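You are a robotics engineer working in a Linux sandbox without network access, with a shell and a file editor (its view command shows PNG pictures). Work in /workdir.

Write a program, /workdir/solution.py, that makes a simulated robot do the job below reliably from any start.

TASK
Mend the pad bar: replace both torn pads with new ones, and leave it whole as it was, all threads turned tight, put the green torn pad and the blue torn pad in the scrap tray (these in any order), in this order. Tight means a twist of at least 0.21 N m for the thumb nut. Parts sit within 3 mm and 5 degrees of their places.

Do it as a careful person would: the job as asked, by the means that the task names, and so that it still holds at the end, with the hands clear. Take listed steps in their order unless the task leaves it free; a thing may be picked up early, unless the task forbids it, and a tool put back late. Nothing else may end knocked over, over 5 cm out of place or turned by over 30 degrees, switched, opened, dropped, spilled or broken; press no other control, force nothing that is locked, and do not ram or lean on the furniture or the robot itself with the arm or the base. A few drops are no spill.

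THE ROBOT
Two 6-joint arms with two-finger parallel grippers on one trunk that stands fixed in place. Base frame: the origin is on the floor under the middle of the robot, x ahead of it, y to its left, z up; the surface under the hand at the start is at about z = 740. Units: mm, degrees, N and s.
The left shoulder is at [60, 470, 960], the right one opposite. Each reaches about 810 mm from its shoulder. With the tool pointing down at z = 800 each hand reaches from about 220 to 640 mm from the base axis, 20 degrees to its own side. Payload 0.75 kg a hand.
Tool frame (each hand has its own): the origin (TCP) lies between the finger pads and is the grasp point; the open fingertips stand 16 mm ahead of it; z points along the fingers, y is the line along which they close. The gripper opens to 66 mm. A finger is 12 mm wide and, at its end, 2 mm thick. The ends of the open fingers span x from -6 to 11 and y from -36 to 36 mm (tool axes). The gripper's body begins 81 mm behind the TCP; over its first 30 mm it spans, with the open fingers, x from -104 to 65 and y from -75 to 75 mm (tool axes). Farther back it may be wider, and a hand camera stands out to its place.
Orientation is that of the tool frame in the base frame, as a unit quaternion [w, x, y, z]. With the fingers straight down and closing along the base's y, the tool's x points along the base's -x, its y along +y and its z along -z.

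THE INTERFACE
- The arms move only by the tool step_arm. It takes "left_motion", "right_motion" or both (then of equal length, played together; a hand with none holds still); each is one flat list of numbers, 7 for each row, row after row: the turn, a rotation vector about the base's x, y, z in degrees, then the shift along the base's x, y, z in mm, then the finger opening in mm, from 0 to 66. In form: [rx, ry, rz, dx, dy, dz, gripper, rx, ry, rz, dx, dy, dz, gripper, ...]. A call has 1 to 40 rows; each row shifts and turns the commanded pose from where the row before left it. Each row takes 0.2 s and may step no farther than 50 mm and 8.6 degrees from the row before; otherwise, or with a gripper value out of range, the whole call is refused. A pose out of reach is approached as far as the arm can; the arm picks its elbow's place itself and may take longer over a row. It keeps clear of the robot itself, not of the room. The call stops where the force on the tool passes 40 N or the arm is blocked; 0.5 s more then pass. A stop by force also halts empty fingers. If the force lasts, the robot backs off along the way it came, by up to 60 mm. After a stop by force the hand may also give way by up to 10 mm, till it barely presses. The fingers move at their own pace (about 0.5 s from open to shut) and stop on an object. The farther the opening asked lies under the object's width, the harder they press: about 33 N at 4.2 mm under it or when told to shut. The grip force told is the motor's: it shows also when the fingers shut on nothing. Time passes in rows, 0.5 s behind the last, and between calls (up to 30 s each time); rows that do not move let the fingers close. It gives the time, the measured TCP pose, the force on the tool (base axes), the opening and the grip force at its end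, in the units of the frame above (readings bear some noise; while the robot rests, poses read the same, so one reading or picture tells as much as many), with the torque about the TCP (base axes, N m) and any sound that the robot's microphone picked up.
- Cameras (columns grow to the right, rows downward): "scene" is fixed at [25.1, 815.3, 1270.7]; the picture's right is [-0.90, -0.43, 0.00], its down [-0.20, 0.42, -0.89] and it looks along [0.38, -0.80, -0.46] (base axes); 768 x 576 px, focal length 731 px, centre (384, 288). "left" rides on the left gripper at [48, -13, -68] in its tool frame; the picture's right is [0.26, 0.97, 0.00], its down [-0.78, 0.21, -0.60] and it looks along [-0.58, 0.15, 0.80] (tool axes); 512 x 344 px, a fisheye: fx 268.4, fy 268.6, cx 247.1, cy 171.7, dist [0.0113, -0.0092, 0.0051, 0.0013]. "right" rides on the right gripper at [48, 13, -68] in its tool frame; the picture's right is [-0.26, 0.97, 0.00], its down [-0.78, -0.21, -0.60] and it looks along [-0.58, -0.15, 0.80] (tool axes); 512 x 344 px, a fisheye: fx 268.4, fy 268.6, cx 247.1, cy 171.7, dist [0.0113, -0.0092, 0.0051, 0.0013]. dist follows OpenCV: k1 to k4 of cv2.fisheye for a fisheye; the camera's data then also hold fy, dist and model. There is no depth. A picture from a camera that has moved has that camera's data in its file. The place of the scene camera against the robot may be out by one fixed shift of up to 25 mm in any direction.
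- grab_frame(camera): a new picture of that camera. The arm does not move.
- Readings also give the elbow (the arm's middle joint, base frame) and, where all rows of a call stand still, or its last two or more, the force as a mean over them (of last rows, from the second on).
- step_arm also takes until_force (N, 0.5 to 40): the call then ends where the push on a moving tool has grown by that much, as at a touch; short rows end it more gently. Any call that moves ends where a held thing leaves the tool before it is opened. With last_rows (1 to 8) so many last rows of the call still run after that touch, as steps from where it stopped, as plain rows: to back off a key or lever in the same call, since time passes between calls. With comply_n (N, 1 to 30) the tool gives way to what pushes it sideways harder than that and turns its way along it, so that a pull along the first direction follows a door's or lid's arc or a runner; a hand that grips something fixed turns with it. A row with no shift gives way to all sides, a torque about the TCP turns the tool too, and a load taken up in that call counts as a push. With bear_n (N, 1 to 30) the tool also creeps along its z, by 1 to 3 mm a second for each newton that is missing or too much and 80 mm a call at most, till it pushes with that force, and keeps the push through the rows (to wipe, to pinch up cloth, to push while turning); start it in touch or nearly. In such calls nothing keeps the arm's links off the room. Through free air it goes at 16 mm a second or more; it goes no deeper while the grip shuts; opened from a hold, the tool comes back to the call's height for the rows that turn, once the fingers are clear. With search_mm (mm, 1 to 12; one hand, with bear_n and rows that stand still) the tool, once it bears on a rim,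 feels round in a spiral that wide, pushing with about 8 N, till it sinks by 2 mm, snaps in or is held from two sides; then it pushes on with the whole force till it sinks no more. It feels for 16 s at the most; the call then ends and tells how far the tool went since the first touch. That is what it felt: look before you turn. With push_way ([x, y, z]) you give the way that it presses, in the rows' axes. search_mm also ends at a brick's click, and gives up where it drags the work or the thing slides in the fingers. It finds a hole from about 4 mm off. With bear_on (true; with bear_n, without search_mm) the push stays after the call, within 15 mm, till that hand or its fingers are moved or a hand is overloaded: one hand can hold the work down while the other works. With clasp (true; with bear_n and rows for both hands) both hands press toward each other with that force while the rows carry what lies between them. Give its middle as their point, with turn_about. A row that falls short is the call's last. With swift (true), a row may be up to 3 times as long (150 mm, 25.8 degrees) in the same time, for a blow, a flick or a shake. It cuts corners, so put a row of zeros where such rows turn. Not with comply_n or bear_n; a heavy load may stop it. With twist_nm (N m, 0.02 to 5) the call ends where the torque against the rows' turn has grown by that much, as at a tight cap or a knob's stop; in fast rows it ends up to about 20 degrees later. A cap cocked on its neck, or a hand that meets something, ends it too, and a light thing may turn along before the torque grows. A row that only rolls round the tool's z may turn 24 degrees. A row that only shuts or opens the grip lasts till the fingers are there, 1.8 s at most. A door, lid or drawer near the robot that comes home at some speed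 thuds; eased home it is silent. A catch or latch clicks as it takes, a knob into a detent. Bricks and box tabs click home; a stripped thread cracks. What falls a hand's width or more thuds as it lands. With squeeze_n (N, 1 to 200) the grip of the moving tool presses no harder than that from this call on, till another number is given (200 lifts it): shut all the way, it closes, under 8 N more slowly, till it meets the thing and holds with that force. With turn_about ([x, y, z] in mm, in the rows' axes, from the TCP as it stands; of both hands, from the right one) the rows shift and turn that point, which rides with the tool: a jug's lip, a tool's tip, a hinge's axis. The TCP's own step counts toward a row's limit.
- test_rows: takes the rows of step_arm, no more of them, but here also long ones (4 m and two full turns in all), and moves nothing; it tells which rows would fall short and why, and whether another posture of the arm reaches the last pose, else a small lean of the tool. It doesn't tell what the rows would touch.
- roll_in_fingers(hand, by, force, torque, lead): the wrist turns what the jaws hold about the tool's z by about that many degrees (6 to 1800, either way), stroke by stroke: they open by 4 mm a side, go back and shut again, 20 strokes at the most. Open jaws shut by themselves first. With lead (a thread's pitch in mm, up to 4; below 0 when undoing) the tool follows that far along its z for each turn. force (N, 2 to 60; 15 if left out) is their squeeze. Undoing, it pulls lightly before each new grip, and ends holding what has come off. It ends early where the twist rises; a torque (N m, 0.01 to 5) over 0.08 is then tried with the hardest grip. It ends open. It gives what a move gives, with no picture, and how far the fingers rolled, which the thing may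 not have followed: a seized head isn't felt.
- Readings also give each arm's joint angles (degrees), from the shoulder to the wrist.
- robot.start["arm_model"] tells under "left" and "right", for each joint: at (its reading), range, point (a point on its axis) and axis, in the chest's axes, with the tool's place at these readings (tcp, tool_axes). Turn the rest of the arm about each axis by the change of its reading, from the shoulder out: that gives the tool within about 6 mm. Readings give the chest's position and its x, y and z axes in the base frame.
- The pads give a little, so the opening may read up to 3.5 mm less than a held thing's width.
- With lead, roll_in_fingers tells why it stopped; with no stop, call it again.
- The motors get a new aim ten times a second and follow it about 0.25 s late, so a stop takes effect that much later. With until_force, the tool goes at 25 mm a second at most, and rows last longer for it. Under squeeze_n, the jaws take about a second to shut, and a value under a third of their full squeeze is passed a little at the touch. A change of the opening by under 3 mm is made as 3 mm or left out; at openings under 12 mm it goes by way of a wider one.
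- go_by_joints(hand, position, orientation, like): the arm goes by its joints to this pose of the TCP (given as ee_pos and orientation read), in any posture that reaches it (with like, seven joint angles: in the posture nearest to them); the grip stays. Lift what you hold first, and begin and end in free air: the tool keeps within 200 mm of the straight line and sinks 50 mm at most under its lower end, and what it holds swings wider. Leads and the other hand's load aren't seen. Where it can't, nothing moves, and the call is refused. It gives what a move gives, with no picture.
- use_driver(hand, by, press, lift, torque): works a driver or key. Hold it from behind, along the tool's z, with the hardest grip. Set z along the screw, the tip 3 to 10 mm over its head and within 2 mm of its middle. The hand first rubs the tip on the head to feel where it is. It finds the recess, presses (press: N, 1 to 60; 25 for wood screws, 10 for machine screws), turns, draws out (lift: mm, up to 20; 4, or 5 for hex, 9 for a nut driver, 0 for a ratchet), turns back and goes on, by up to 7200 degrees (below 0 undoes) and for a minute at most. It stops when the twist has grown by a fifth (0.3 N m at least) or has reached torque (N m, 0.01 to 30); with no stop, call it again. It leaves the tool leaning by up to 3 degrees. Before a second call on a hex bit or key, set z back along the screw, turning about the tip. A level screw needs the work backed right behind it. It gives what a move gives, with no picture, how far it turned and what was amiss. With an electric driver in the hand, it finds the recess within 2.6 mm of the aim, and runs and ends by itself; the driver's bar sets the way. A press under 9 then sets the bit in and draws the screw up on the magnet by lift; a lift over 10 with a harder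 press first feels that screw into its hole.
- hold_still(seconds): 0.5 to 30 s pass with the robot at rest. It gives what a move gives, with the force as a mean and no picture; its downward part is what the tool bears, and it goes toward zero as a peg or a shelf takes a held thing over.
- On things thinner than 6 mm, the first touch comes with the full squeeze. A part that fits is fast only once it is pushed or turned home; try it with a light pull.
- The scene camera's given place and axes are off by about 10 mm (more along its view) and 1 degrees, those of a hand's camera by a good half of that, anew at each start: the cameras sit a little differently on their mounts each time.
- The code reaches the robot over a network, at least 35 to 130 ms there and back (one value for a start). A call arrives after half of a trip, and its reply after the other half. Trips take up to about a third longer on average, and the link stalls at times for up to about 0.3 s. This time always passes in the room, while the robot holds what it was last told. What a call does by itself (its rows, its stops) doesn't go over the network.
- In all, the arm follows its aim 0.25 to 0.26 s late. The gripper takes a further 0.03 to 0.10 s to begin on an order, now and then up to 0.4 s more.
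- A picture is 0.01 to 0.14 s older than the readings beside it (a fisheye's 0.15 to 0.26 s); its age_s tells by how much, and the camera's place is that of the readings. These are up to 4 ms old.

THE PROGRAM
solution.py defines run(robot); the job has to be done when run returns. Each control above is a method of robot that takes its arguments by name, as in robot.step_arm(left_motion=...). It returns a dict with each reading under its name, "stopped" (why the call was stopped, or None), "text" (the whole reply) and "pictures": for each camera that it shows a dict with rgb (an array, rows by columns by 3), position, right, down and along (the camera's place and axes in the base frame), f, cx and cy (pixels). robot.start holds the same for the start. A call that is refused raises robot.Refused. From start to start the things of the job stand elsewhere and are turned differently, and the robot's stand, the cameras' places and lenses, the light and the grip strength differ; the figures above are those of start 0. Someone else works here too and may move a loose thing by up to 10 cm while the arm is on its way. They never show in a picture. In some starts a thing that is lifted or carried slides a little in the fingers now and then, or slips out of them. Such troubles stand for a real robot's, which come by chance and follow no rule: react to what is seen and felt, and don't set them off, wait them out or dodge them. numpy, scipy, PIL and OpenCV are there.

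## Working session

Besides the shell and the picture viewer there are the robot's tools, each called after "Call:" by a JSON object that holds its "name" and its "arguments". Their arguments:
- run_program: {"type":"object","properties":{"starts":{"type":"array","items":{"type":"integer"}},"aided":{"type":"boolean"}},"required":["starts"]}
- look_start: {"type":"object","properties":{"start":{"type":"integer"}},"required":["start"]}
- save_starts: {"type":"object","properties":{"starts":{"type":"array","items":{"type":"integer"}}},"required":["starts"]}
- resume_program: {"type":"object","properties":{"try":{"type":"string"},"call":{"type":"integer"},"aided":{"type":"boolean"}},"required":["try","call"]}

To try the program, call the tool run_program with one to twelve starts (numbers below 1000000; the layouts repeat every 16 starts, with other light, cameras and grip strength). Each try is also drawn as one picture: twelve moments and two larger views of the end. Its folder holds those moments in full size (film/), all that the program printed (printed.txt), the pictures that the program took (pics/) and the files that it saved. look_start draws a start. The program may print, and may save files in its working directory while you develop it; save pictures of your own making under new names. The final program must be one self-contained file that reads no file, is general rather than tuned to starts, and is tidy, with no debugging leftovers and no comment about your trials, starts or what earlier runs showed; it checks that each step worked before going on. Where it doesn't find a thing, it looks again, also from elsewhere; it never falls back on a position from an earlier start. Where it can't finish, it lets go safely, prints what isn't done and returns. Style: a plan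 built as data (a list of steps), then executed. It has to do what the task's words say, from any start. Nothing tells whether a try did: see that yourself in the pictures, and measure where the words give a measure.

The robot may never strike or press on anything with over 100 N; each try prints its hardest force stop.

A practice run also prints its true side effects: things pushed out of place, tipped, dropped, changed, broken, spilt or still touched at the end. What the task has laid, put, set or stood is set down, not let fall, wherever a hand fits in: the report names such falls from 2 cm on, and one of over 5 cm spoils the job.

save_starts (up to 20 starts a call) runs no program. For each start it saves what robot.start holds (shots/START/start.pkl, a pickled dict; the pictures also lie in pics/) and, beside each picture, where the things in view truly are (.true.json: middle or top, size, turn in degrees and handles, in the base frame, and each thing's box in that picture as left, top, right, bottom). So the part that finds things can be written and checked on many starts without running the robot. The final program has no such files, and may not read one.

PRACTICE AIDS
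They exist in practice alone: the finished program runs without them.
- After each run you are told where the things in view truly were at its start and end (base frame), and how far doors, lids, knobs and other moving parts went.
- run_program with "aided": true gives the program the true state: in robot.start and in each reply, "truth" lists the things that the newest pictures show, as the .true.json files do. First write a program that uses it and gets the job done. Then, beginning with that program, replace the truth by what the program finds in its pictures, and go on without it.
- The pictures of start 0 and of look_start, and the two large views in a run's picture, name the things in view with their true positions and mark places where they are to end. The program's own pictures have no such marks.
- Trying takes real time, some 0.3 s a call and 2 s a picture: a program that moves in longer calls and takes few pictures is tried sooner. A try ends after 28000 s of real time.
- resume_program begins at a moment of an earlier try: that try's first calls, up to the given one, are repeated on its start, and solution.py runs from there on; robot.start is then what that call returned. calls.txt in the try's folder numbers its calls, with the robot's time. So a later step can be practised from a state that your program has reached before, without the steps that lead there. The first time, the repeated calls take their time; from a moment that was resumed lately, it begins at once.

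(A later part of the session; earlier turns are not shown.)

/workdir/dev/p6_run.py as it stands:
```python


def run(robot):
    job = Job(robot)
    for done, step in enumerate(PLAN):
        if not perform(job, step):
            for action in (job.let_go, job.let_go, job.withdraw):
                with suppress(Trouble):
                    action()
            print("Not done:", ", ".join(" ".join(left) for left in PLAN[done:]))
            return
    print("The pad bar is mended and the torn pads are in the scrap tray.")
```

```bash
cd /workdir; ls; ls dev; wc -l dev/p*.py; cat dev/mk.sh; cat dev/final.py
```

```text
__pycache__
dev
pics
runs
shots
solution.py
start0
a1.py
ba.py
bak
cfg.json
cov.py
cs.py
cs2.py
d2.py
d3.py
dd.py
devlib.py
devrun.py
e.py
ev.py
ev2.py
exp10.py
final.py
fq.py
ge.py
gv.py
lags.py
lg0.py
lg1.py
lg2.py
lo.py
mk.sh
mm.py
mont.py
nutlog.py
off.py
old
old2
ov.py
p0_doc.py
p1_core.py
p2_arm.py
p3_model.py
p4_bench.py
p5_job.py
p6_run.py
pl0.py
pl1.py
rep.py
rp.py
sh.py
sheet.py
sp.py
sv0.py
sv1.py
sv2.py
sv3.py
sv4.py
sv5.py
sv6.py
sv7.py
top.py
tq.py
tr.py
ws.py
x1.py
x10.py
x2.py
x3.py
x4.py
x5.py
x6.py
x7.py
x8.py
x9.py
     6 dev/p0_doc.py
   446 dev/p1_core.py
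   337 dev/p2_arm.py
   168 dev/p3_model.py
   429 dev/p4_bench.py
   565 dev/p5_job.py
    12 dev/p6_run.py
    41 dev/pl0.py
    37 dev/pl1.py
  2041 total
#!/bin/bash
cd /workdir; cat dev/p1_core.py dev/p2_arm.py dev/p3_model.py dev/p4_bench.py dev/p5_job.py dev/devlib.py dev/devrun.py > solution.py; echo "${1:-{\}}" > dev/cfg.json; python3 -m py_compile solution.py
import re,ast
s='\n'.join(open(f'/workdir/dev/{f}.py').read().rstrip('\n')+'\n'+('\n' if f[:2] in('p1','p2','p3','p4') else '') for f in ("p0_doc","p1_core","p2_arm","p3_model","p4_bench","p5_job"))+open('/workdir/dev/p6_run.py').read()
s=re.sub(r'    def note\(self, \*what\):\n        pass\n\n','',s)
s=re.sub(r'\n *(self|job)\.note\(.*','',s)
s=re.sub(r'\n *before = gap.*','',s)
s=s.replace('except self.robot.Refused as refusal:\n            return','except self.robot.Refused:\n            return')
s=re.sub(r'\n{4,}','\n\n\n',s).replace('"""\n\nfrom','"""\nfrom')
ast.parse(s); assert 'note' not in s
open('/workdir/solution.py','w').write(s); print(len(s.split('\n')),'lines; longest',max(map(len,s.split('\n'))))
```

```bash
cd /workdir; cat dev/p1_core.py dev/p2_arm.py
```

```text
from contextlib import suppress
from dataclasses import dataclass
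from functools import partial
from itertools import islice, product

import cv2
import numpy as np
from numpy.linalg import inv, norm
from scipy.spatial import ConvexHull
from scipy.spatial.transform import Rotation

# ---------------------------------------------------------------- rigid motions (mm, degrees)

X, Y, Z = np.eye(3)
DOWN = np.diag([-1.0, 1.0, -1.0])


class Trouble(Exception):
    """A step did not work."""


class Stopped(Trouble):
    """An arm has met something, or has lost its load."""


class NoWay(Trouble):
    """An arm finds no free way, and has not moved."""


def rot(vector):
    return cv2.Rodrigues(np.radians(np.asarray(vector, float)))[0]


def rotvec(R):
    return Rotation.from_matrix(R).as_rotvec(degrees=True)


def pose(R=np.eye(3), p=(0, 0, 0)):
    T = np.eye(4)
    T[:3, :3], T[:3, 3] = R, p
    return T


def shift(x=0.0, y=0.0, z=0.0):
    return pose(p=(x, y, z))


def apply(T, points):
    return np.asarray(points, float) @ T[:3, :3].T + T[:3, 3]


def yawed(angle):
    return pose(rot(Z * angle))


def twist(x, pivot):
    """The motion that turns by x[3:] about pivot and then shifts by x[:3]."""
    R = rot(x[3:])
    return pose(R, pivot + np.asarray(x[:3]) - R @ pivot)


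def gap(A, B):
    """Shift and turn that lead from pose A to pose B."""
    return np.r_[B[:3, 3] - A[:3, 3], rotvec(B[:3, :3] @ A[:3, :3].T)]


def heading(v):
    return np.degrees(np.arctan2(v[..., 1], v[..., 0]))


def wrap(angle, period=360.0):
    return (angle + period / 2) % period - period / 2


def level(T, z):
    """T set upright at height z."""
    return shift(*T[:2, 3], z) @ yawed(heading(T[:3, 0]))


def tilt(T):
    return np.degrees(np.arccos(np.clip(T[2, 2], -1, 1)))


# ---------------------------------------------------------------- pictures

# Middle and spread of log red/green, log blue/green and log brightness (spread down, up), balanced on the table mat.
COLOURS = {
    "table": ((-.17, -.13, 0.0), (.063, .056, .4, .3)),
    "green": ((-.37, -1.05, -.25), (.15, .45, .8, .6)),
    "red": ((.65, -.11, -.25), (.3, .13, .8, .6)),
    "blue": ((-.25, .40, -.25), (.14, .2, .8, .6)),
    "white": ((.025, -.07, .25), (.07, .07, .45, .4)),
    "wood": ((.17, -.32, -.15), (.095, .14, .8, .55)),
    "yellow": ((.16, -1.0, .05), (.12, .5, .7, .45)),
    "black": ((.01, .01, -1.05), (.12, .12, .7, .45)),
    "metal": ((.02, -.04, .1), (.08, .08, .6, .6)),
    "chrome": ((.01, -.05, -.4), (.085, .085, 1.1, 1.1)),
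}
COLOUR = {name: i for i, name in enumerate([*COLOURS, "any"])}
MAT_RGB = np.float32([118, 142, 123])


class View:
    """A picture with its camera's pose and, for each pixel, how well it suits each colour."""

    def __init__(self, picture, T=None):
        self.rgb = picture["rgb"]
        self.h, self.w = self.rgb.shape[:2]
        axes = np.array([picture["right"], picture["down"], picture["along"]]).T
        self.T = pose(axes, picture["position"]) if T is None else T
        self.dist = picture.get("dist")
        self.f = np.array([picture["f"], picture.get("fy", picture["f"])])
        self.c = np.array([picture["cx"], picture["cy"]])
        smooth = cv2.GaussianBlur(self.rgb.astype(np.float32), (0, 0), 0.7)
        a, b, _ = self.tints(smooth)
        mat = (abs(a + b + .33) < .18) & (abs(a - b + .05) < .35) & (smooth[..., 1] > 50)
        self.img = smooth * MAT_RGB / (np.median(smooth[mat], 0) if mat.sum() > 500 else MAT_RGB)
        a, b, light = self.tints(self.img)
        vivid = np.minimum(1.145 / (1 + 20 / np.maximum(self.img.mean(2), 1)), 1)  # colours fade in the shade
        like = np.dstack([np.exp(-.5 * (((a - m[0] * vivid) / s[0]) ** 2 + ((b - m[1] * vivid) / s[1]) ** 2
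                                        + ((light - m[2]) / np.where(light < m[2], s[2], s[3])) ** 2))
                          for m, s in COLOURS.values()])
        like /= like + .25 * like.max(2, keepdims=True) + .003
        self.like = np.dstack([like, np.full_like(a, .8)]).astype(np.float16)
        self.clear = np.ones((self.h // 4, self.w // 4), bool)
        self.known = self.depth = None

    @staticmethod
    def tints(img):
        log = np.log(img + 10)
        return log[..., 0] - log[..., 1], log[..., 2] - log[..., 1], np.log((img.mean(2) + 10) / 138)

    def bend(self, angle):
        return np.polyval([*self.dist[::-1], 1], angle * angle)

    def pixel(self, points):
        p = (points - self.T[:3, 3]) @ self.T[:3, :3]
        if self.dist is None:
            return self.c + self.f * p[..., :2] / np.maximum(p[..., 2:], 1e-3)
        r = np.hypot(p[..., 0], p[..., 1]) + 1e-9
        angle = np.minimum(np.arctan2(r, p[..., 2]), 1.6)
        return self.c + self.f * p[..., :2] * (angle * self.bend(angle) / r)[..., None]

    def ray(self, pixels):
        m = (np.asarray(pixels, float) - self.c) / self.f
        r = norm(m, axis=-1) + 1e-9
        angle = np.arctan(r)
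        if self.dist is not None:
            for _ in range(5):
                angle = r / self.bend(angle)
        d = np.concatenate([m * (np.sin(angle) / r)[..., None], np.cos(angle)[..., None]], -1)
        return d @ self.T[:3, :3].T

    def at_height(self, pixels, z):
        d = self.ray(pixels)
        return self.T[:3, 3] + d * ((z - self.T[2, 3]) / np.minimum(d[..., 2], -1e-3))[..., None]

    def inside(self, u, margin=4):
        lit = norm((u - self.c) / self.f, axis=-1) < 1.08
        return lit & (u > margin).all(-1) & (u[..., 0] < self.w - 1 - margin) & (u[..., 1] < self.h - 1 - margin)

    def lattice(self):
        """Every fourth pixel of every fourth row."""
        return np.indices(self.clear.shape).reshape(2, -1).T[:, ::-1] * 4 + 1.5

    def coarse(self, chart, u):
        x, y = np.moveaxis((u / 4).astype(int), -1, 0)
        return chart.reshape(self.clear.shape)[y.clip(0, self.h // 4 - 1), x.clip(0, self.w // 4 - 1)]

    def mask(self, bodies):
        """Marks the part of the picture that these bodies hide."""
        hidden = cast(self, bodies, self.lattice())[0].reshape(self.clear.shape) >= 0
        self.clear = cv2.dilate(hidden.astype(np.uint8), np.ones((3, 3))) == 0

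    def expect(self, bodies):
        """Works out which colour is to be expected where, and how far off, if only these bodies stand on the table."""
        who, self.depth = cast(self, bodies, self.lattice())
        self.known = np.array([solid.colour for solid, _ in bodies] + [COLOUR["table"]])[who]
        return self

    def shows(self, points):
        """The points' pixels, and whether neither the hand nor what is expected hides them."""
        u = self.pixel(points)
        near = norm(points - self.T[:3, 3], axis=-1) < self.coarse(self.depth, u) + 3
        return u, self.inside(u) & self.coarse(self.clear, u) & near

    def suits(self, u, colour):
        x, y = np.moveaxis(np.rint(u).astype(int), -1, 0)
        return self.like[y.clip(0, self.h - 1), x.clip(0, self.w - 1), colour].astype(np.float32)


class Solid:
    """A convex body of one colour, with upright bores (y, radius). Only a traced outline is sought in pictures."""

    def __init__(self, points, colour=None, traced=True, bores=()):
        self.points, self.tint, self.bores = np.asarray(points, float), colour, bores
        self.colour = COLOUR.get(colour, -1)
        self.traced = traced and colour is not None
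        hull = ConvexHull(self.points)
        self.planes, face = np.unique(hull.equations.round(6), axis=0, return_inverse=True)
        face = face.ravel()
        edges = np.array([(tri[k - 2], tri[k - 1], face[i], face[j])
                          for i, (tri, near) in enumerate(zip(hull.simplices, hull.neighbors))
                          for k, j in enumerate(near) if i < j and face[i] != face[j]])
        self.ends, self.faces = self.points[edges[:, :2]], edges[:, 2:]
        self.middle = self.points.mean(0)
        self.radius = norm(self.points - self.middle, axis=1).max()

    def scaled(self, by):
        return Solid(self.points * by, self.tint, self.traced, self.bores)

    def hit(self, eye, rays):
        depth = np.full(len(rays), np.inf)
        m = self.middle - eye
        near = np.flatnonzero(m @ m - (rays @ m) ** 2 < self.radius ** 2)
        if len(near):
            slope = rays[near] @ self.planes[:, :3].T
            t = -(self.planes[:, :3] @ eye + self.planes[:, 3]) / np.where(slope == 0, 1e-12, slope)
            enter, leave = np.where(slope < 0, t, 0).max(1), np.where(slope >= 0, t, np.inf).min(1)
            met = (enter < leave) & (leave > 0)
            for y, radius in self.bores:
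                off = [norm((eye + rays[near] * end[:, None] - Y * y)[:, :2], axis=1) for end in (enter, leave)]
                met &= np.maximum(*off) > radius
            depth[near] = np.where(met, enter, np.inf)
        return depth

    def distance(self, points):
        return np.max([(points @ self.planes[:, :3].T + self.planes[:, 3]).max(1)]
                      + [radius - norm(points[:, :2] - (0, y), axis=1) for y, radius in self.bores], 0)

    def outline(self, eye, step):
        """Points on the outline, step radians apart, with their outward normals."""
        front = self.planes[:, :3] @ eye + self.planes[:, 3] > 0
        ends = self.ends[front[self.faces[:, 0]] != front[self.faces[:, 1]]]
        outward = ends.mean(1) - self.middle
        for (y, radius), z in product(self.bores, (self.points[:, 2].min(), self.points[:, 2].max())):
            rim = ring(radius, z, 36, (0, y))
            ends = np.vstack([ends, np.stack([rim, np.roll(rim, 1, 0)], 1)])
            outward = np.vstack([outward, (0, y, z) - rim])
        along, sight = ends[:, 1] - ends[:, 0], ends.mean(1) - eye
        normal = np.cross(sight, along)
        length = norm(normal, axis=1) / (sight ** 2).sum(1)
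        normal *= (np.sign((normal * outward).sum(1)) / (norm(normal, axis=1) + 1e-12))[:, None]
        run = np.r_[0, np.cumsum(length)]
        at = np.arange(step / 2, run[-1], step)
        i = np.searchsorted(run, at) - 1
        return ends[i, 0] + along[i] * ((at - run[i]) / length[i])[:, None], normal[i]


def grid(xs, ys, zs):
    return np.array(list(product(xs, ys, zs)), float)


def ring(radius, z, count, at=(0, 0)):
    a = np.arange(count) * 2 * np.pi / count
    return np.c_[at[0] + radius * np.cos(a), at[1] + radius * np.sin(a), np.full(count, z)]


def box(xs, ys, zs, colour=None, **options):
    return Solid(grid(xs, ys, zs), colour, **options)


def lathe(profile, colour=None, at=(0, 0), sides=24, **options):
    return Solid(np.vstack([ring(radius, z, sides, at) for radius, z in profile]), colour, **options)


def placed(solids, T):
    return [(solid, T) for solid in solids]


def cast(view, bodies, pixels):
    """Index of the body that each pixel shows (-1 for none) and its distance."""
    rays = view.ray(pixels)
    best, who = np.full(len(rays), np.inf), np.full(len(rays), -1)
    for i, (solid, T) in enumerate(bodies):
        depth = solid.hit((view.T[:3, 3] - T[:3, 3]) @ T[:3, :3], rays @ T[:3, :3])
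        nearer = depth < best
        best[nearer], who[nearer] = depth[nearer], i
    return who, best


def clearance(points, bodies, limit=40.0):
    """How near the points come to the bodies (at most limit)."""
    for solid, T in bodies:
        near = norm(points - apply(T, solid.middle), axis=1) < solid.radius + max(limit, 0)
        if near.any():
            limit = min(limit, solid.distance((points[near] - T[:3, 3]) @ T[:3, :3]).min())
    return limit


def visible_edges(view, bodies, others, step=4.0):
    """Outline points that should show, their normals in the picture and the colours inside and outside."""
    points, normals, owner = [], [], []
    for i, (solid, T) in enumerate(bodies):
        if solid.traced:
            p, n = solid.outline((view.T[:3, 3] - T[:3, 3]) @ T[:3, :3], step / view.f[0])
            points.append(apply(T, p))
            normals.append(n @ T[:3, :3].T)
            owner += [i] * len(p)
    points, normals, owner = np.vstack(points), np.vstack(normals), np.array(owner, int)
    u = view.pixel(points)
    shown = view.inside(u)
    points, normals, owner, u = points[shown], normals[shown], owner[shown], u[shown]
    tangent = view.pixel(points + 1e-3 * np.cross(normals, points - view.T[:3, 3])) - u
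    n = tangent[:, ::-1] * (1, -1) / (norm(tangent, axis=1, keepdims=True) + 1e-12)
    n *= np.sign(((view.pixel(points + .1 * normals) - u) * n).sum(1))[:, None]
    everything = bodies + others
    colours = np.array([solid.colour for solid, _ in everything] + [COLOUR["table"]])
    on, behind, beyond = cast(view, everything, np.vstack([u - .3 * n, u - 2 * n, u + 2 * n]))[0].reshape(3, -1)
    inner, outer = colours[owner], colours[beyond]
    keep = (on == owner) & (colours[behind] == inner) & (outer != inner) & (outer >= 0)
    return points[keep], n[keep], inner[keep], outer[keep]


def seek_edges(view, u, n, inner, outer, span):
    """Offsets along the normals to the best step from the inner to the outer colour, and which were found."""
    s = np.arange(-span - 3, span + 3.01, .5)
    line = u[:, None] + n[:, None] * s[:, None]
    across = (n[:, ::-1] * (-1, 1))[:, None]
    profile = sum(cv2.remap(view.img, (line + k * across).astype(np.float32), None, cv2.INTER_LINEAR,
                            borderMode=cv2.BORDER_REPLICATE) for k in (-1, 0, 1)) / 3
    slope = norm(profile[:, 2:] - profile[:, :-2], axis=2)[:, 4:-4]
    slope *= np.sqrt(np.maximum(90 / (profile.mean((1, 2)) + 5), 1))[:, None]
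    a, b = view.suits(line, inner[:, None]), view.suits(line, outer[:, None])
    match = np.maximum(a[:, :-12], a[:, 2:-10]) * np.max([b[:, 10:-2], b[:, 12:], .35 * (1 - a[:, 12:])], 0)
    middle = slope[:, 1:-1]
    peak = (middle >= slope[:, :-2]) & (middle > slope[:, 2:]) & (middle > 4)
    score = peak * match * np.sqrt(np.minimum(middle, 25)) * np.exp(-.5 * (s[6:-6] / span) ** 2)
    i, j = np.arange(len(u)), score.argmax(1)
    before, top, after = slope[i, j], slope[i, j + 1], slope[i, j + 2]
    offset = s[6:-6][j] + .25 * (after - before) / np.maximum(2 * top - before - after, 1e-6)
    return offset, peak[i, j] & (match[i, j] > .12)


class Fit:
    """Moves a model, against a prior, until its edges lie on those in one or more pictures.

    edges(D) gives (view, points, normals, inner, outer) for each picture, for the model moved by D.
    The prior is six standard deviations, or a covariance, of shift and turn about pivot.
    """

    def __init__(self, edges, pivot, prior, spans):
        prior = np.asarray(prior, float)
        weight = inv(prior if prior.ndim == 2 else np.diag(prior ** 2))
        pivot = np.array(pivot, float)
        self.x, self.D, self.info = np.zeros(6), np.eye(4), np.zeros((6, 6))
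        self.found, self.share = 0, 0.0
        for span in spans:
            matches, total = [], 0
            for view, points, n, inner, outer in edges(self.D):
< truncated lines 351-462 >
...0, 858.0)  # how far forward and up the robot's stand keeps the hands away
OPEN = 66.0
# Three straight edges of the finger on the +y side, measured from its inner face.
FINGER_EDGES = np.array([[(-1.04, -.08, 16), (8.77, -.08, 16)], [(-23.2, 6.11, -45), (-1.04, -.08, 16)],
                         [(8.77, 1.92, 16), (16.98, 19.88, -25)]])
FINGER_HULLS = [
    [(9.2, -.3, 16.5), (-1.6, -.3, 16.5), (9.2, 2.5, 16.5), (-1.6, 2.5, 16.5), (-34, 8, -75), (18.5, 23, -30),
     (12, 8, -75), (-20, 40, -75)],
    grid((0, 25), (13, 45), (-75, -31))]
FINGERS = {side: [Solid(np.array(h) * (1, side, 1)) for h in FINGER_HULLS] for side in (1, -1)}
FINGER_POINTS = np.vstack([np.linspace(a, b, 12) for a, b in (
    ((8.8, 0, 16), (14, 6, -45)), ((-1, 0, 16), (-23, 6, -45)), ((4, 2, 16), (0, 28, -45)),
    ((8.8, 2, 16), (21, 28, -45)), ((-1, 2, 16), (-23, 28, -45)))] + [grid((10, 23), (30, 45), [-33])])
BODY_POINTS = np.vstack([grid((-35, -5, 25), np.linspace(-72, 72, 7), [-81]), grid((38, 50, 62), (-25, 0, 25), [-60]),
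                         grid(np.linspace(-104, 65, 9), np.linspace(-75, 75, 7), [-110]),
                         grid((-135, 70), (-75, 0, 75), (-120, -150))])


def hand_points(T, opening):
    fingers = [(FINGER_POINTS + Y * opening / 2) * (1, side, 1) for side in (1, -1)]
    return apply(T, np.vstack(fingers + [BODY_POINTS]))


class Shot(View):
    """A picture from a hand's camera, whose pose follows what is learnt about the arm afterwards."""

    def __init__(self, arm):
        super().__init__(arm.robot.grab_frame(camera=arm.side)["pictures"][arm.side])
        self.arm, self.q, self.width = arm, arm.q, arm.width
        self.update()

    def update(self, D=np.eye(4)):
        self.hand = D @ self.arm.true_pose(self.q)
        self.T = self.hand @ self.arm.mount
        return self

    def fingers(self):
        return [b for side in (1, -1) for b in placed(FINGERS[side], self.hand @ shift(y=side * self.width / 2))]

    def held(self):
        return self.arm.load.bodies(self.hand @ self.arm.hold, self.arm.hold) if self.arm.load else []


class Arm:
    """One arm: its kinematics, what the camera has taught about its errors, and moves that allow for friction.

    Poses passed in and out are true poses of the fingers, not those that the motors read.
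    """

    def __init__(self, robot, side):
        self.robot, self.side = robot, side
        start = robot.start
        model, chest = start["arm_model"][side], np.round(start["chest position"])
        self.q0 = np.array(model["at"])[JOINTS]
        self.limits = np.array(model["range"])[JOINTS]
        self.points = np.array(model["point"])[JOINTS] + chest
        self.axes = np.array(model["axis"])[JOINTS]
        self.axes /= norm(self.axes, axis=1, keepdims=True)
        self.home = pose(Rotation.from_matrix(np.array(model["tool_axes"]).T).as_matrix(), model["tcp"] + chest)
        self.outward = np.sign(self.points[1, 1])
        self.errors, self.doubt = np.zeros(17), DOUBT
        self.read(start)
        self.q_seen = self.q
        self.mount = inv(self.forward(self.q)) @ View(start["pictures"][side]).T
        self.command = pose(DOWN, self.forward(self.q)[:3, 3] + (1, 0, 8))
        self.lag = np.zeros(6)  # the part of each joint's trail that is learnt on the way
        self.opening = OPEN
        self.rested = True
        self.load = None                # the thing in the fingers
        self.pinched = 0.0              # their opening when they took it
        self.hold = self.caught = None  # its pose in them: as last seen, and as it was gripped or has slid to

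    # ---- kinematics

    def forward(self, q, jacobian=False):
        T, axes, points = np.eye(4), [], []
        for axis, point, turn in zip(self.axes, self.points, q - self.q0):
            axes.append(T[:3, :3] @ axis)
            points.append(apply(T, point))
            R = rot(axis * turn)
            T = T @ pose(R, point - R @ point)
        T = T @ self.home
        if not jacobian:
            return T
        return T, np.vstack([np.radians(np.cross(axes, T[:3, 3] - points)).T, np.transpose(axes)])

    def true_pose(self, q, errors=None):
        e = self.errors if errors is None else errors
        reach = norm(self.forward(q)[:2, 3] - self.points[1, :2]) / 100 - 4.5
        q = q + e[:6] + np.r_[0, e[12:14] * reach, 0, 0, 0]
        return shift(*e[14:]) @ self.forward(q) @ pose(rot(e[9:12]), e[6:9])

    def solve(self, T, q, model=None):
        """Joint readings near q that put the fingers at T, or None."""
        scale = np.array([1, 1, 1, 3, 3, 3])
        for _ in range(30):
            miss = gap((model or self.true_pose)(q), T) * scale
            if abs(miss).max() < .01:
                return q
            J = self.forward(q + (0 if model else self.errors[:6]), True)[1] * scale[:, None]
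            step = np.linalg.solve(J.T @ J + 1e-3 * np.eye(6), J.T @ miss)
            q = q + step * min(1, 20 / abs(step).max())
        return None

    @property
    def shoulder(self):
        return self.points[1] + self.errors[14:]

    def span(self, T):
        """From the shoulder to the wrist."""
        return T[:3, 3] - HAND * T[:3, 2] - self.shoulder

    def reaches(self, T):
        span = self.span(T)
        return norm(span[:2]) > REACH[0] and norm(span) < REACH[1]

    def posture(self, T):
        """Joint readings for T that keep away from the limits, or None."""
        if not self.reaches(T):
            return None
        swing = -self.outward * heading(self.span(T))
        q = self.solve(T, np.array([swing, 25, 75, 0, 75, swing + self.outward * (heading(T[:3, 1]) - 90)]))
        if q is None:
            return None
        q[5] = wrap(q[5])
        free = (q > self.limits[:, 0] + 4).all() and (q < self.limits[:, 1] - 4).all()
        points = hand_points(self.forward(q), OPEN)
        barred = ((points[:, 0] < STAND[0]) & (points[:, 2] < STAND[1])).any()
        return q if free and q[4] > 18 and not barred else None

    def within_reach(self, T):
        """T, moved level toward the shoulder or away from it as far as needed."""
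        span = self.span(T)
        far = norm(span[:2])
        fit = np.clip(far, REACH[0] + 1, np.sqrt((REACH[1] - 1) ** 2 - span[2] ** 2))
        return shift(*span[:2] * (fit / far - 1)) @ T

    @property
    def T(self):
        return self.true_pose(self.q)

    @property
    def p(self):
        return self.T[:3, 3]

    def extent(self, T):
        """Points on the hand and its load, with the hand at T."""
        points = hand_points(T, self.width)
        return np.vstack([points, apply(T @ self.hold, self.load.kind.cloud)]) if self.load else points

    def bottom(self):
        """The height of the load's lowest point."""
        return apply(self.T @ self.hold, self.load.kind.points)[:, 2].min()

    def read(self, reply):
        q = np.array(reply[self.side + "_joint angles"])[JOINTS]
        T, J = self.forward(q, True)
        J, miss = J[:3] / .04, (reply[self.side + "_ee_pos"] - T[:3, 3]) / .04
        self.q = q + np.linalg.solve(J.T @ J + np.eye(6) / .03 ** 2, J.T @ miss)
        self.width = reply[self.side + "_width"]
        self.force = np.array(reply[self.side + "_force"])
        self.torque = np.dot(reply[self.side + "_moment"], -T[:3, 2])

    # ---- camera and calibration

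    def look(self):
        if not self.rested:
            self.rest()
        view = Shot(self)
        view.mask(view.fingers() + view.held())
        return view

    def calibrate_camera(self):
        """Finds how the camera sits against the fingers, from their edges at several openings."""
        shots = []
        for opening in (20, 42, OPEN):
            self.grip(opening)
            view = self.look()
            view.T = self.mount
            shots.append((view, self.width))
        t = np.linspace(.12, .9, 12)[:, None]

        def edges(D):
            for (view, width), side in product(shots, (1, -1)):
                for a, b in (FINGER_EDGES + Y * width / 2) * (1, side, 1):
                    points = apply(D, a + (b - a) * t)
                    along = side * (view.pixel(points + 1e-3 * (b - a)) - view.pixel(points))
                    n = along[:, ::-1] * (1, -1) / norm(along, axis=1, keepdims=True)
                    yield view, points, n, np.full(len(t), COLOUR["black"]), np.full(len(t), COLOUR["table"])

        fit = Fit(edges, self.mount[:3, 3], [6, 6, 6, .5, .5, .5], (40, 30, 20, 10, 5, 3, 3))
        self.note("camera", fit.share, fit.x)
        if fit.share > .7:
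            self.mount = inv(fit.D) @ self.mount
        return fit.share > .7

    def realign(self, D):
        """Takes it that all that was reckoned so far truly lies moved by the level motion D."""
        self.errors[14:16] += (apply(D, self.shoulder) - self.shoulder)[:2]
        self.errors[0] -= self.outward * heading(D[:3, 0])

    def localise(self, view, landmarks, others, spans=(10, 5, 3), guess=np.eye(4)):
        """Refines the arm's errors from a picture of landmarks, starting with the hand moved by guess; gives whether it could."""
        travel = min(abs(view.q - self.q_seen).max(), 60) / 60
        self.doubt = self.doubt + np.diag(np.r_[[.04, .04, .06, .08, .08, .08], [.15] * 3, [0] * 8] ** 2) * travel
        self.q_seen, T = view.q, view.update().hand
        H = np.column_stack([gap(T, self.true_pose(view.q, self.errors + e)) * 100 for e in np.eye(17) * .01])
        spread = H @ self.doubt @ H.T
        loose = 2 * spread + np.diag(np.array([1.5, 1.5, 1.5, .6, .6, .6]) ** 2)
        fit = fit_bodies([view.update(guess)], landmarks, others, view.hand[:3, 3], loose, spans)
        view.update()
        self.note("    localise", self.side, fit.found, fit.share, fit.x)
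        if fit.found < 40 or fit.share < .45:
            return False
        noise = inv(fit.info * .3 + inv(loose) * .01) + np.diag(np.array([.15, .15, .2, .08, .08, .08]) ** 2)
        seen = gap(T, guess @ T) - np.linalg.solve(fit.info + inv(loose) * .01, (fit.info + inv(loose)) @ fit.x)
        gain = self.doubt @ H.T @ inv(spread + noise)
        self.errors = self.errors + gain @ seen
        self.doubt = self.doubt - gain @ H @ self.doubt
        view.update()
        return True

    # ---- motion

    def aim(self, q, way=0, press=0.0):
        """The command that takes the joints to q, each moving its way, and presses down there with so many newtons."""
        lever = self.forward(q, True)[1][2]
        borne = (self.load.kind.weight if self.load else 0) - press
        return self.forward(q + self.lag + lever * (SAG + GIVE * borne) + way * (STICK + RUB * abs(lever)))

    def send(self, commands, opening=None):
        """Plays commanded poses, a row or more each."""
        self.opening, self.rested = self.opening if opening is None else opening, False
        rows, last = [], self.command
        for T in commands:
            step = gap(last, T)
            spin = norm(np.cross(step[3:], last[:3, 2])) + norm(step[:3]) < 1e-3
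            n = int(max(norm(step[:3]) / 45, norm(step[3:]) / (23.9 if spin else 8.4))) + 1
            rows += [[*step[3:] / n, *step[:3] / n, self.opening]] * n
            last = T
        for i in range(0, len(rows), 40):
            try:
                reply = self.robot.step_arm(**{self.side + "_motion": np.ravel(rows[i:i + 40]).tolist()})
            except self.robot.Refused as refusal:
                self.command = self.forward(self.q)
                raise Trouble(f"the {self.side} arm refused: {refusal}") from None
            self.read(reply)
            if reply["stopped"]:
                self.command = self.forward(self.q)
                raise Stopped(f"the {self.side} arm stopped: {reply['stopped'].split(': ', 1)[-1].split(';')[0]}")
        self.command = last

    def rest(self):
        """Sets the command where no joint is urged either way, so that the arm neither creeps nor presses."""
        self.send([self.aim(self.q)])
        self.rested = True

    def settle(self):
        """Rests in free air by an absolute command: rows are relative, and their sum strays from what is reckoned."""
        self.lag = self.lag * .6
        T = self.aim(self.q)
        try:
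            self.read(self.robot.go_by_joints(
                hand=self.side, position=T[:3, 3].tolist(), like=np.insert(self.q, 2, 0).tolist(),
                orientation=np.roll(Rotation.from_matrix(T[:3, :3]).as_quat(), 1).tolist()))
        except self.robot.Refused as refusal:
            self.note("REFUSED", refusal)
            return
        self.command, self.rested = T, True

    def grip(self, opening):
        self.send([self.aim(self.q)] + [self.aim(self.q)] * 2, opening)

    def follow(self, postures, free=True, press=0.0):
        """Goes through the postures, one to a row. In free air it learns from where it comes to rest."""
        commands, last, way, run = [], self.q.copy(), np.zeros(6), np.zeros(6)
        for q in postures:
            step = (q - last) * (abs(q - last) > .06)
            run = run * (step * way >= 0) + abs(step)
            way, last = np.where(step == 0, way, np.sign(step)), last + step
            commands.append(self.aim(q, way, press))
        self.send(commands)
        if free:
            self.lag = np.clip(self.lag + .35 * np.clip(q - self.q, -1, 1) * (run > .3), -UNSURE, UNSURE)

    def postures(self, poses):
        path = [self.q]
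        for T in poses:
            q = self.solve(T, path[-1])
            if q is None or (q < self.limits[:, 0]).any() or (q > self.limits[:, 1]).any():
                raise Trouble(f"the {self.side} arm cannot reach {T[:3, 3].round()}")
            path.append(q)
        return path[1:]

    def line(self, T, pace):
        start = self.T
        step = gap(start, T)
        n = int(max(norm(step[:3]) / pace, norm(step[3:]) / 7.5)) + 1
        return self.postures([twist(step * k / n, start[:3, 3]) @ start for k in range(1, n + 1)])

    def move(self, T, pace=15.0, **options):
        """Goes straight to T, pace mm to a row."""
        self.follow(self.line(T, pace), **options)

    def approach(self, T, within=1.0, tries=3, pace=8.0):
        """Comes down on T with a run-up for every joint, which is the only way they stop where they should."""
        for _ in range(tries):
            miss = gap(self.T, T)
            if norm(miss[:3] * (1, 1, .5)) < within and norm(miss[3:]) < .7 * within:
                return
            path = self.line(shift(z=6) @ T, pace)
            goal = self.solve(T, path[-1])
            run = goal - path[-1]
            run = np.where(run < -.01, -1, 1) * np.maximum(abs(run), .4)
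            self.follow(path[:-1] + [goal - run * k for k in (1, 1, .75, .5, .25, 0)])

    def roll(self, by):
        """Turns the last joint alone; above 0 is anticlockwise from above."""
        n = int(abs(by) / 23) + 1
        self.send([self.command @ yawed(-by * k / n) for k in range(1, n + 1)])
```

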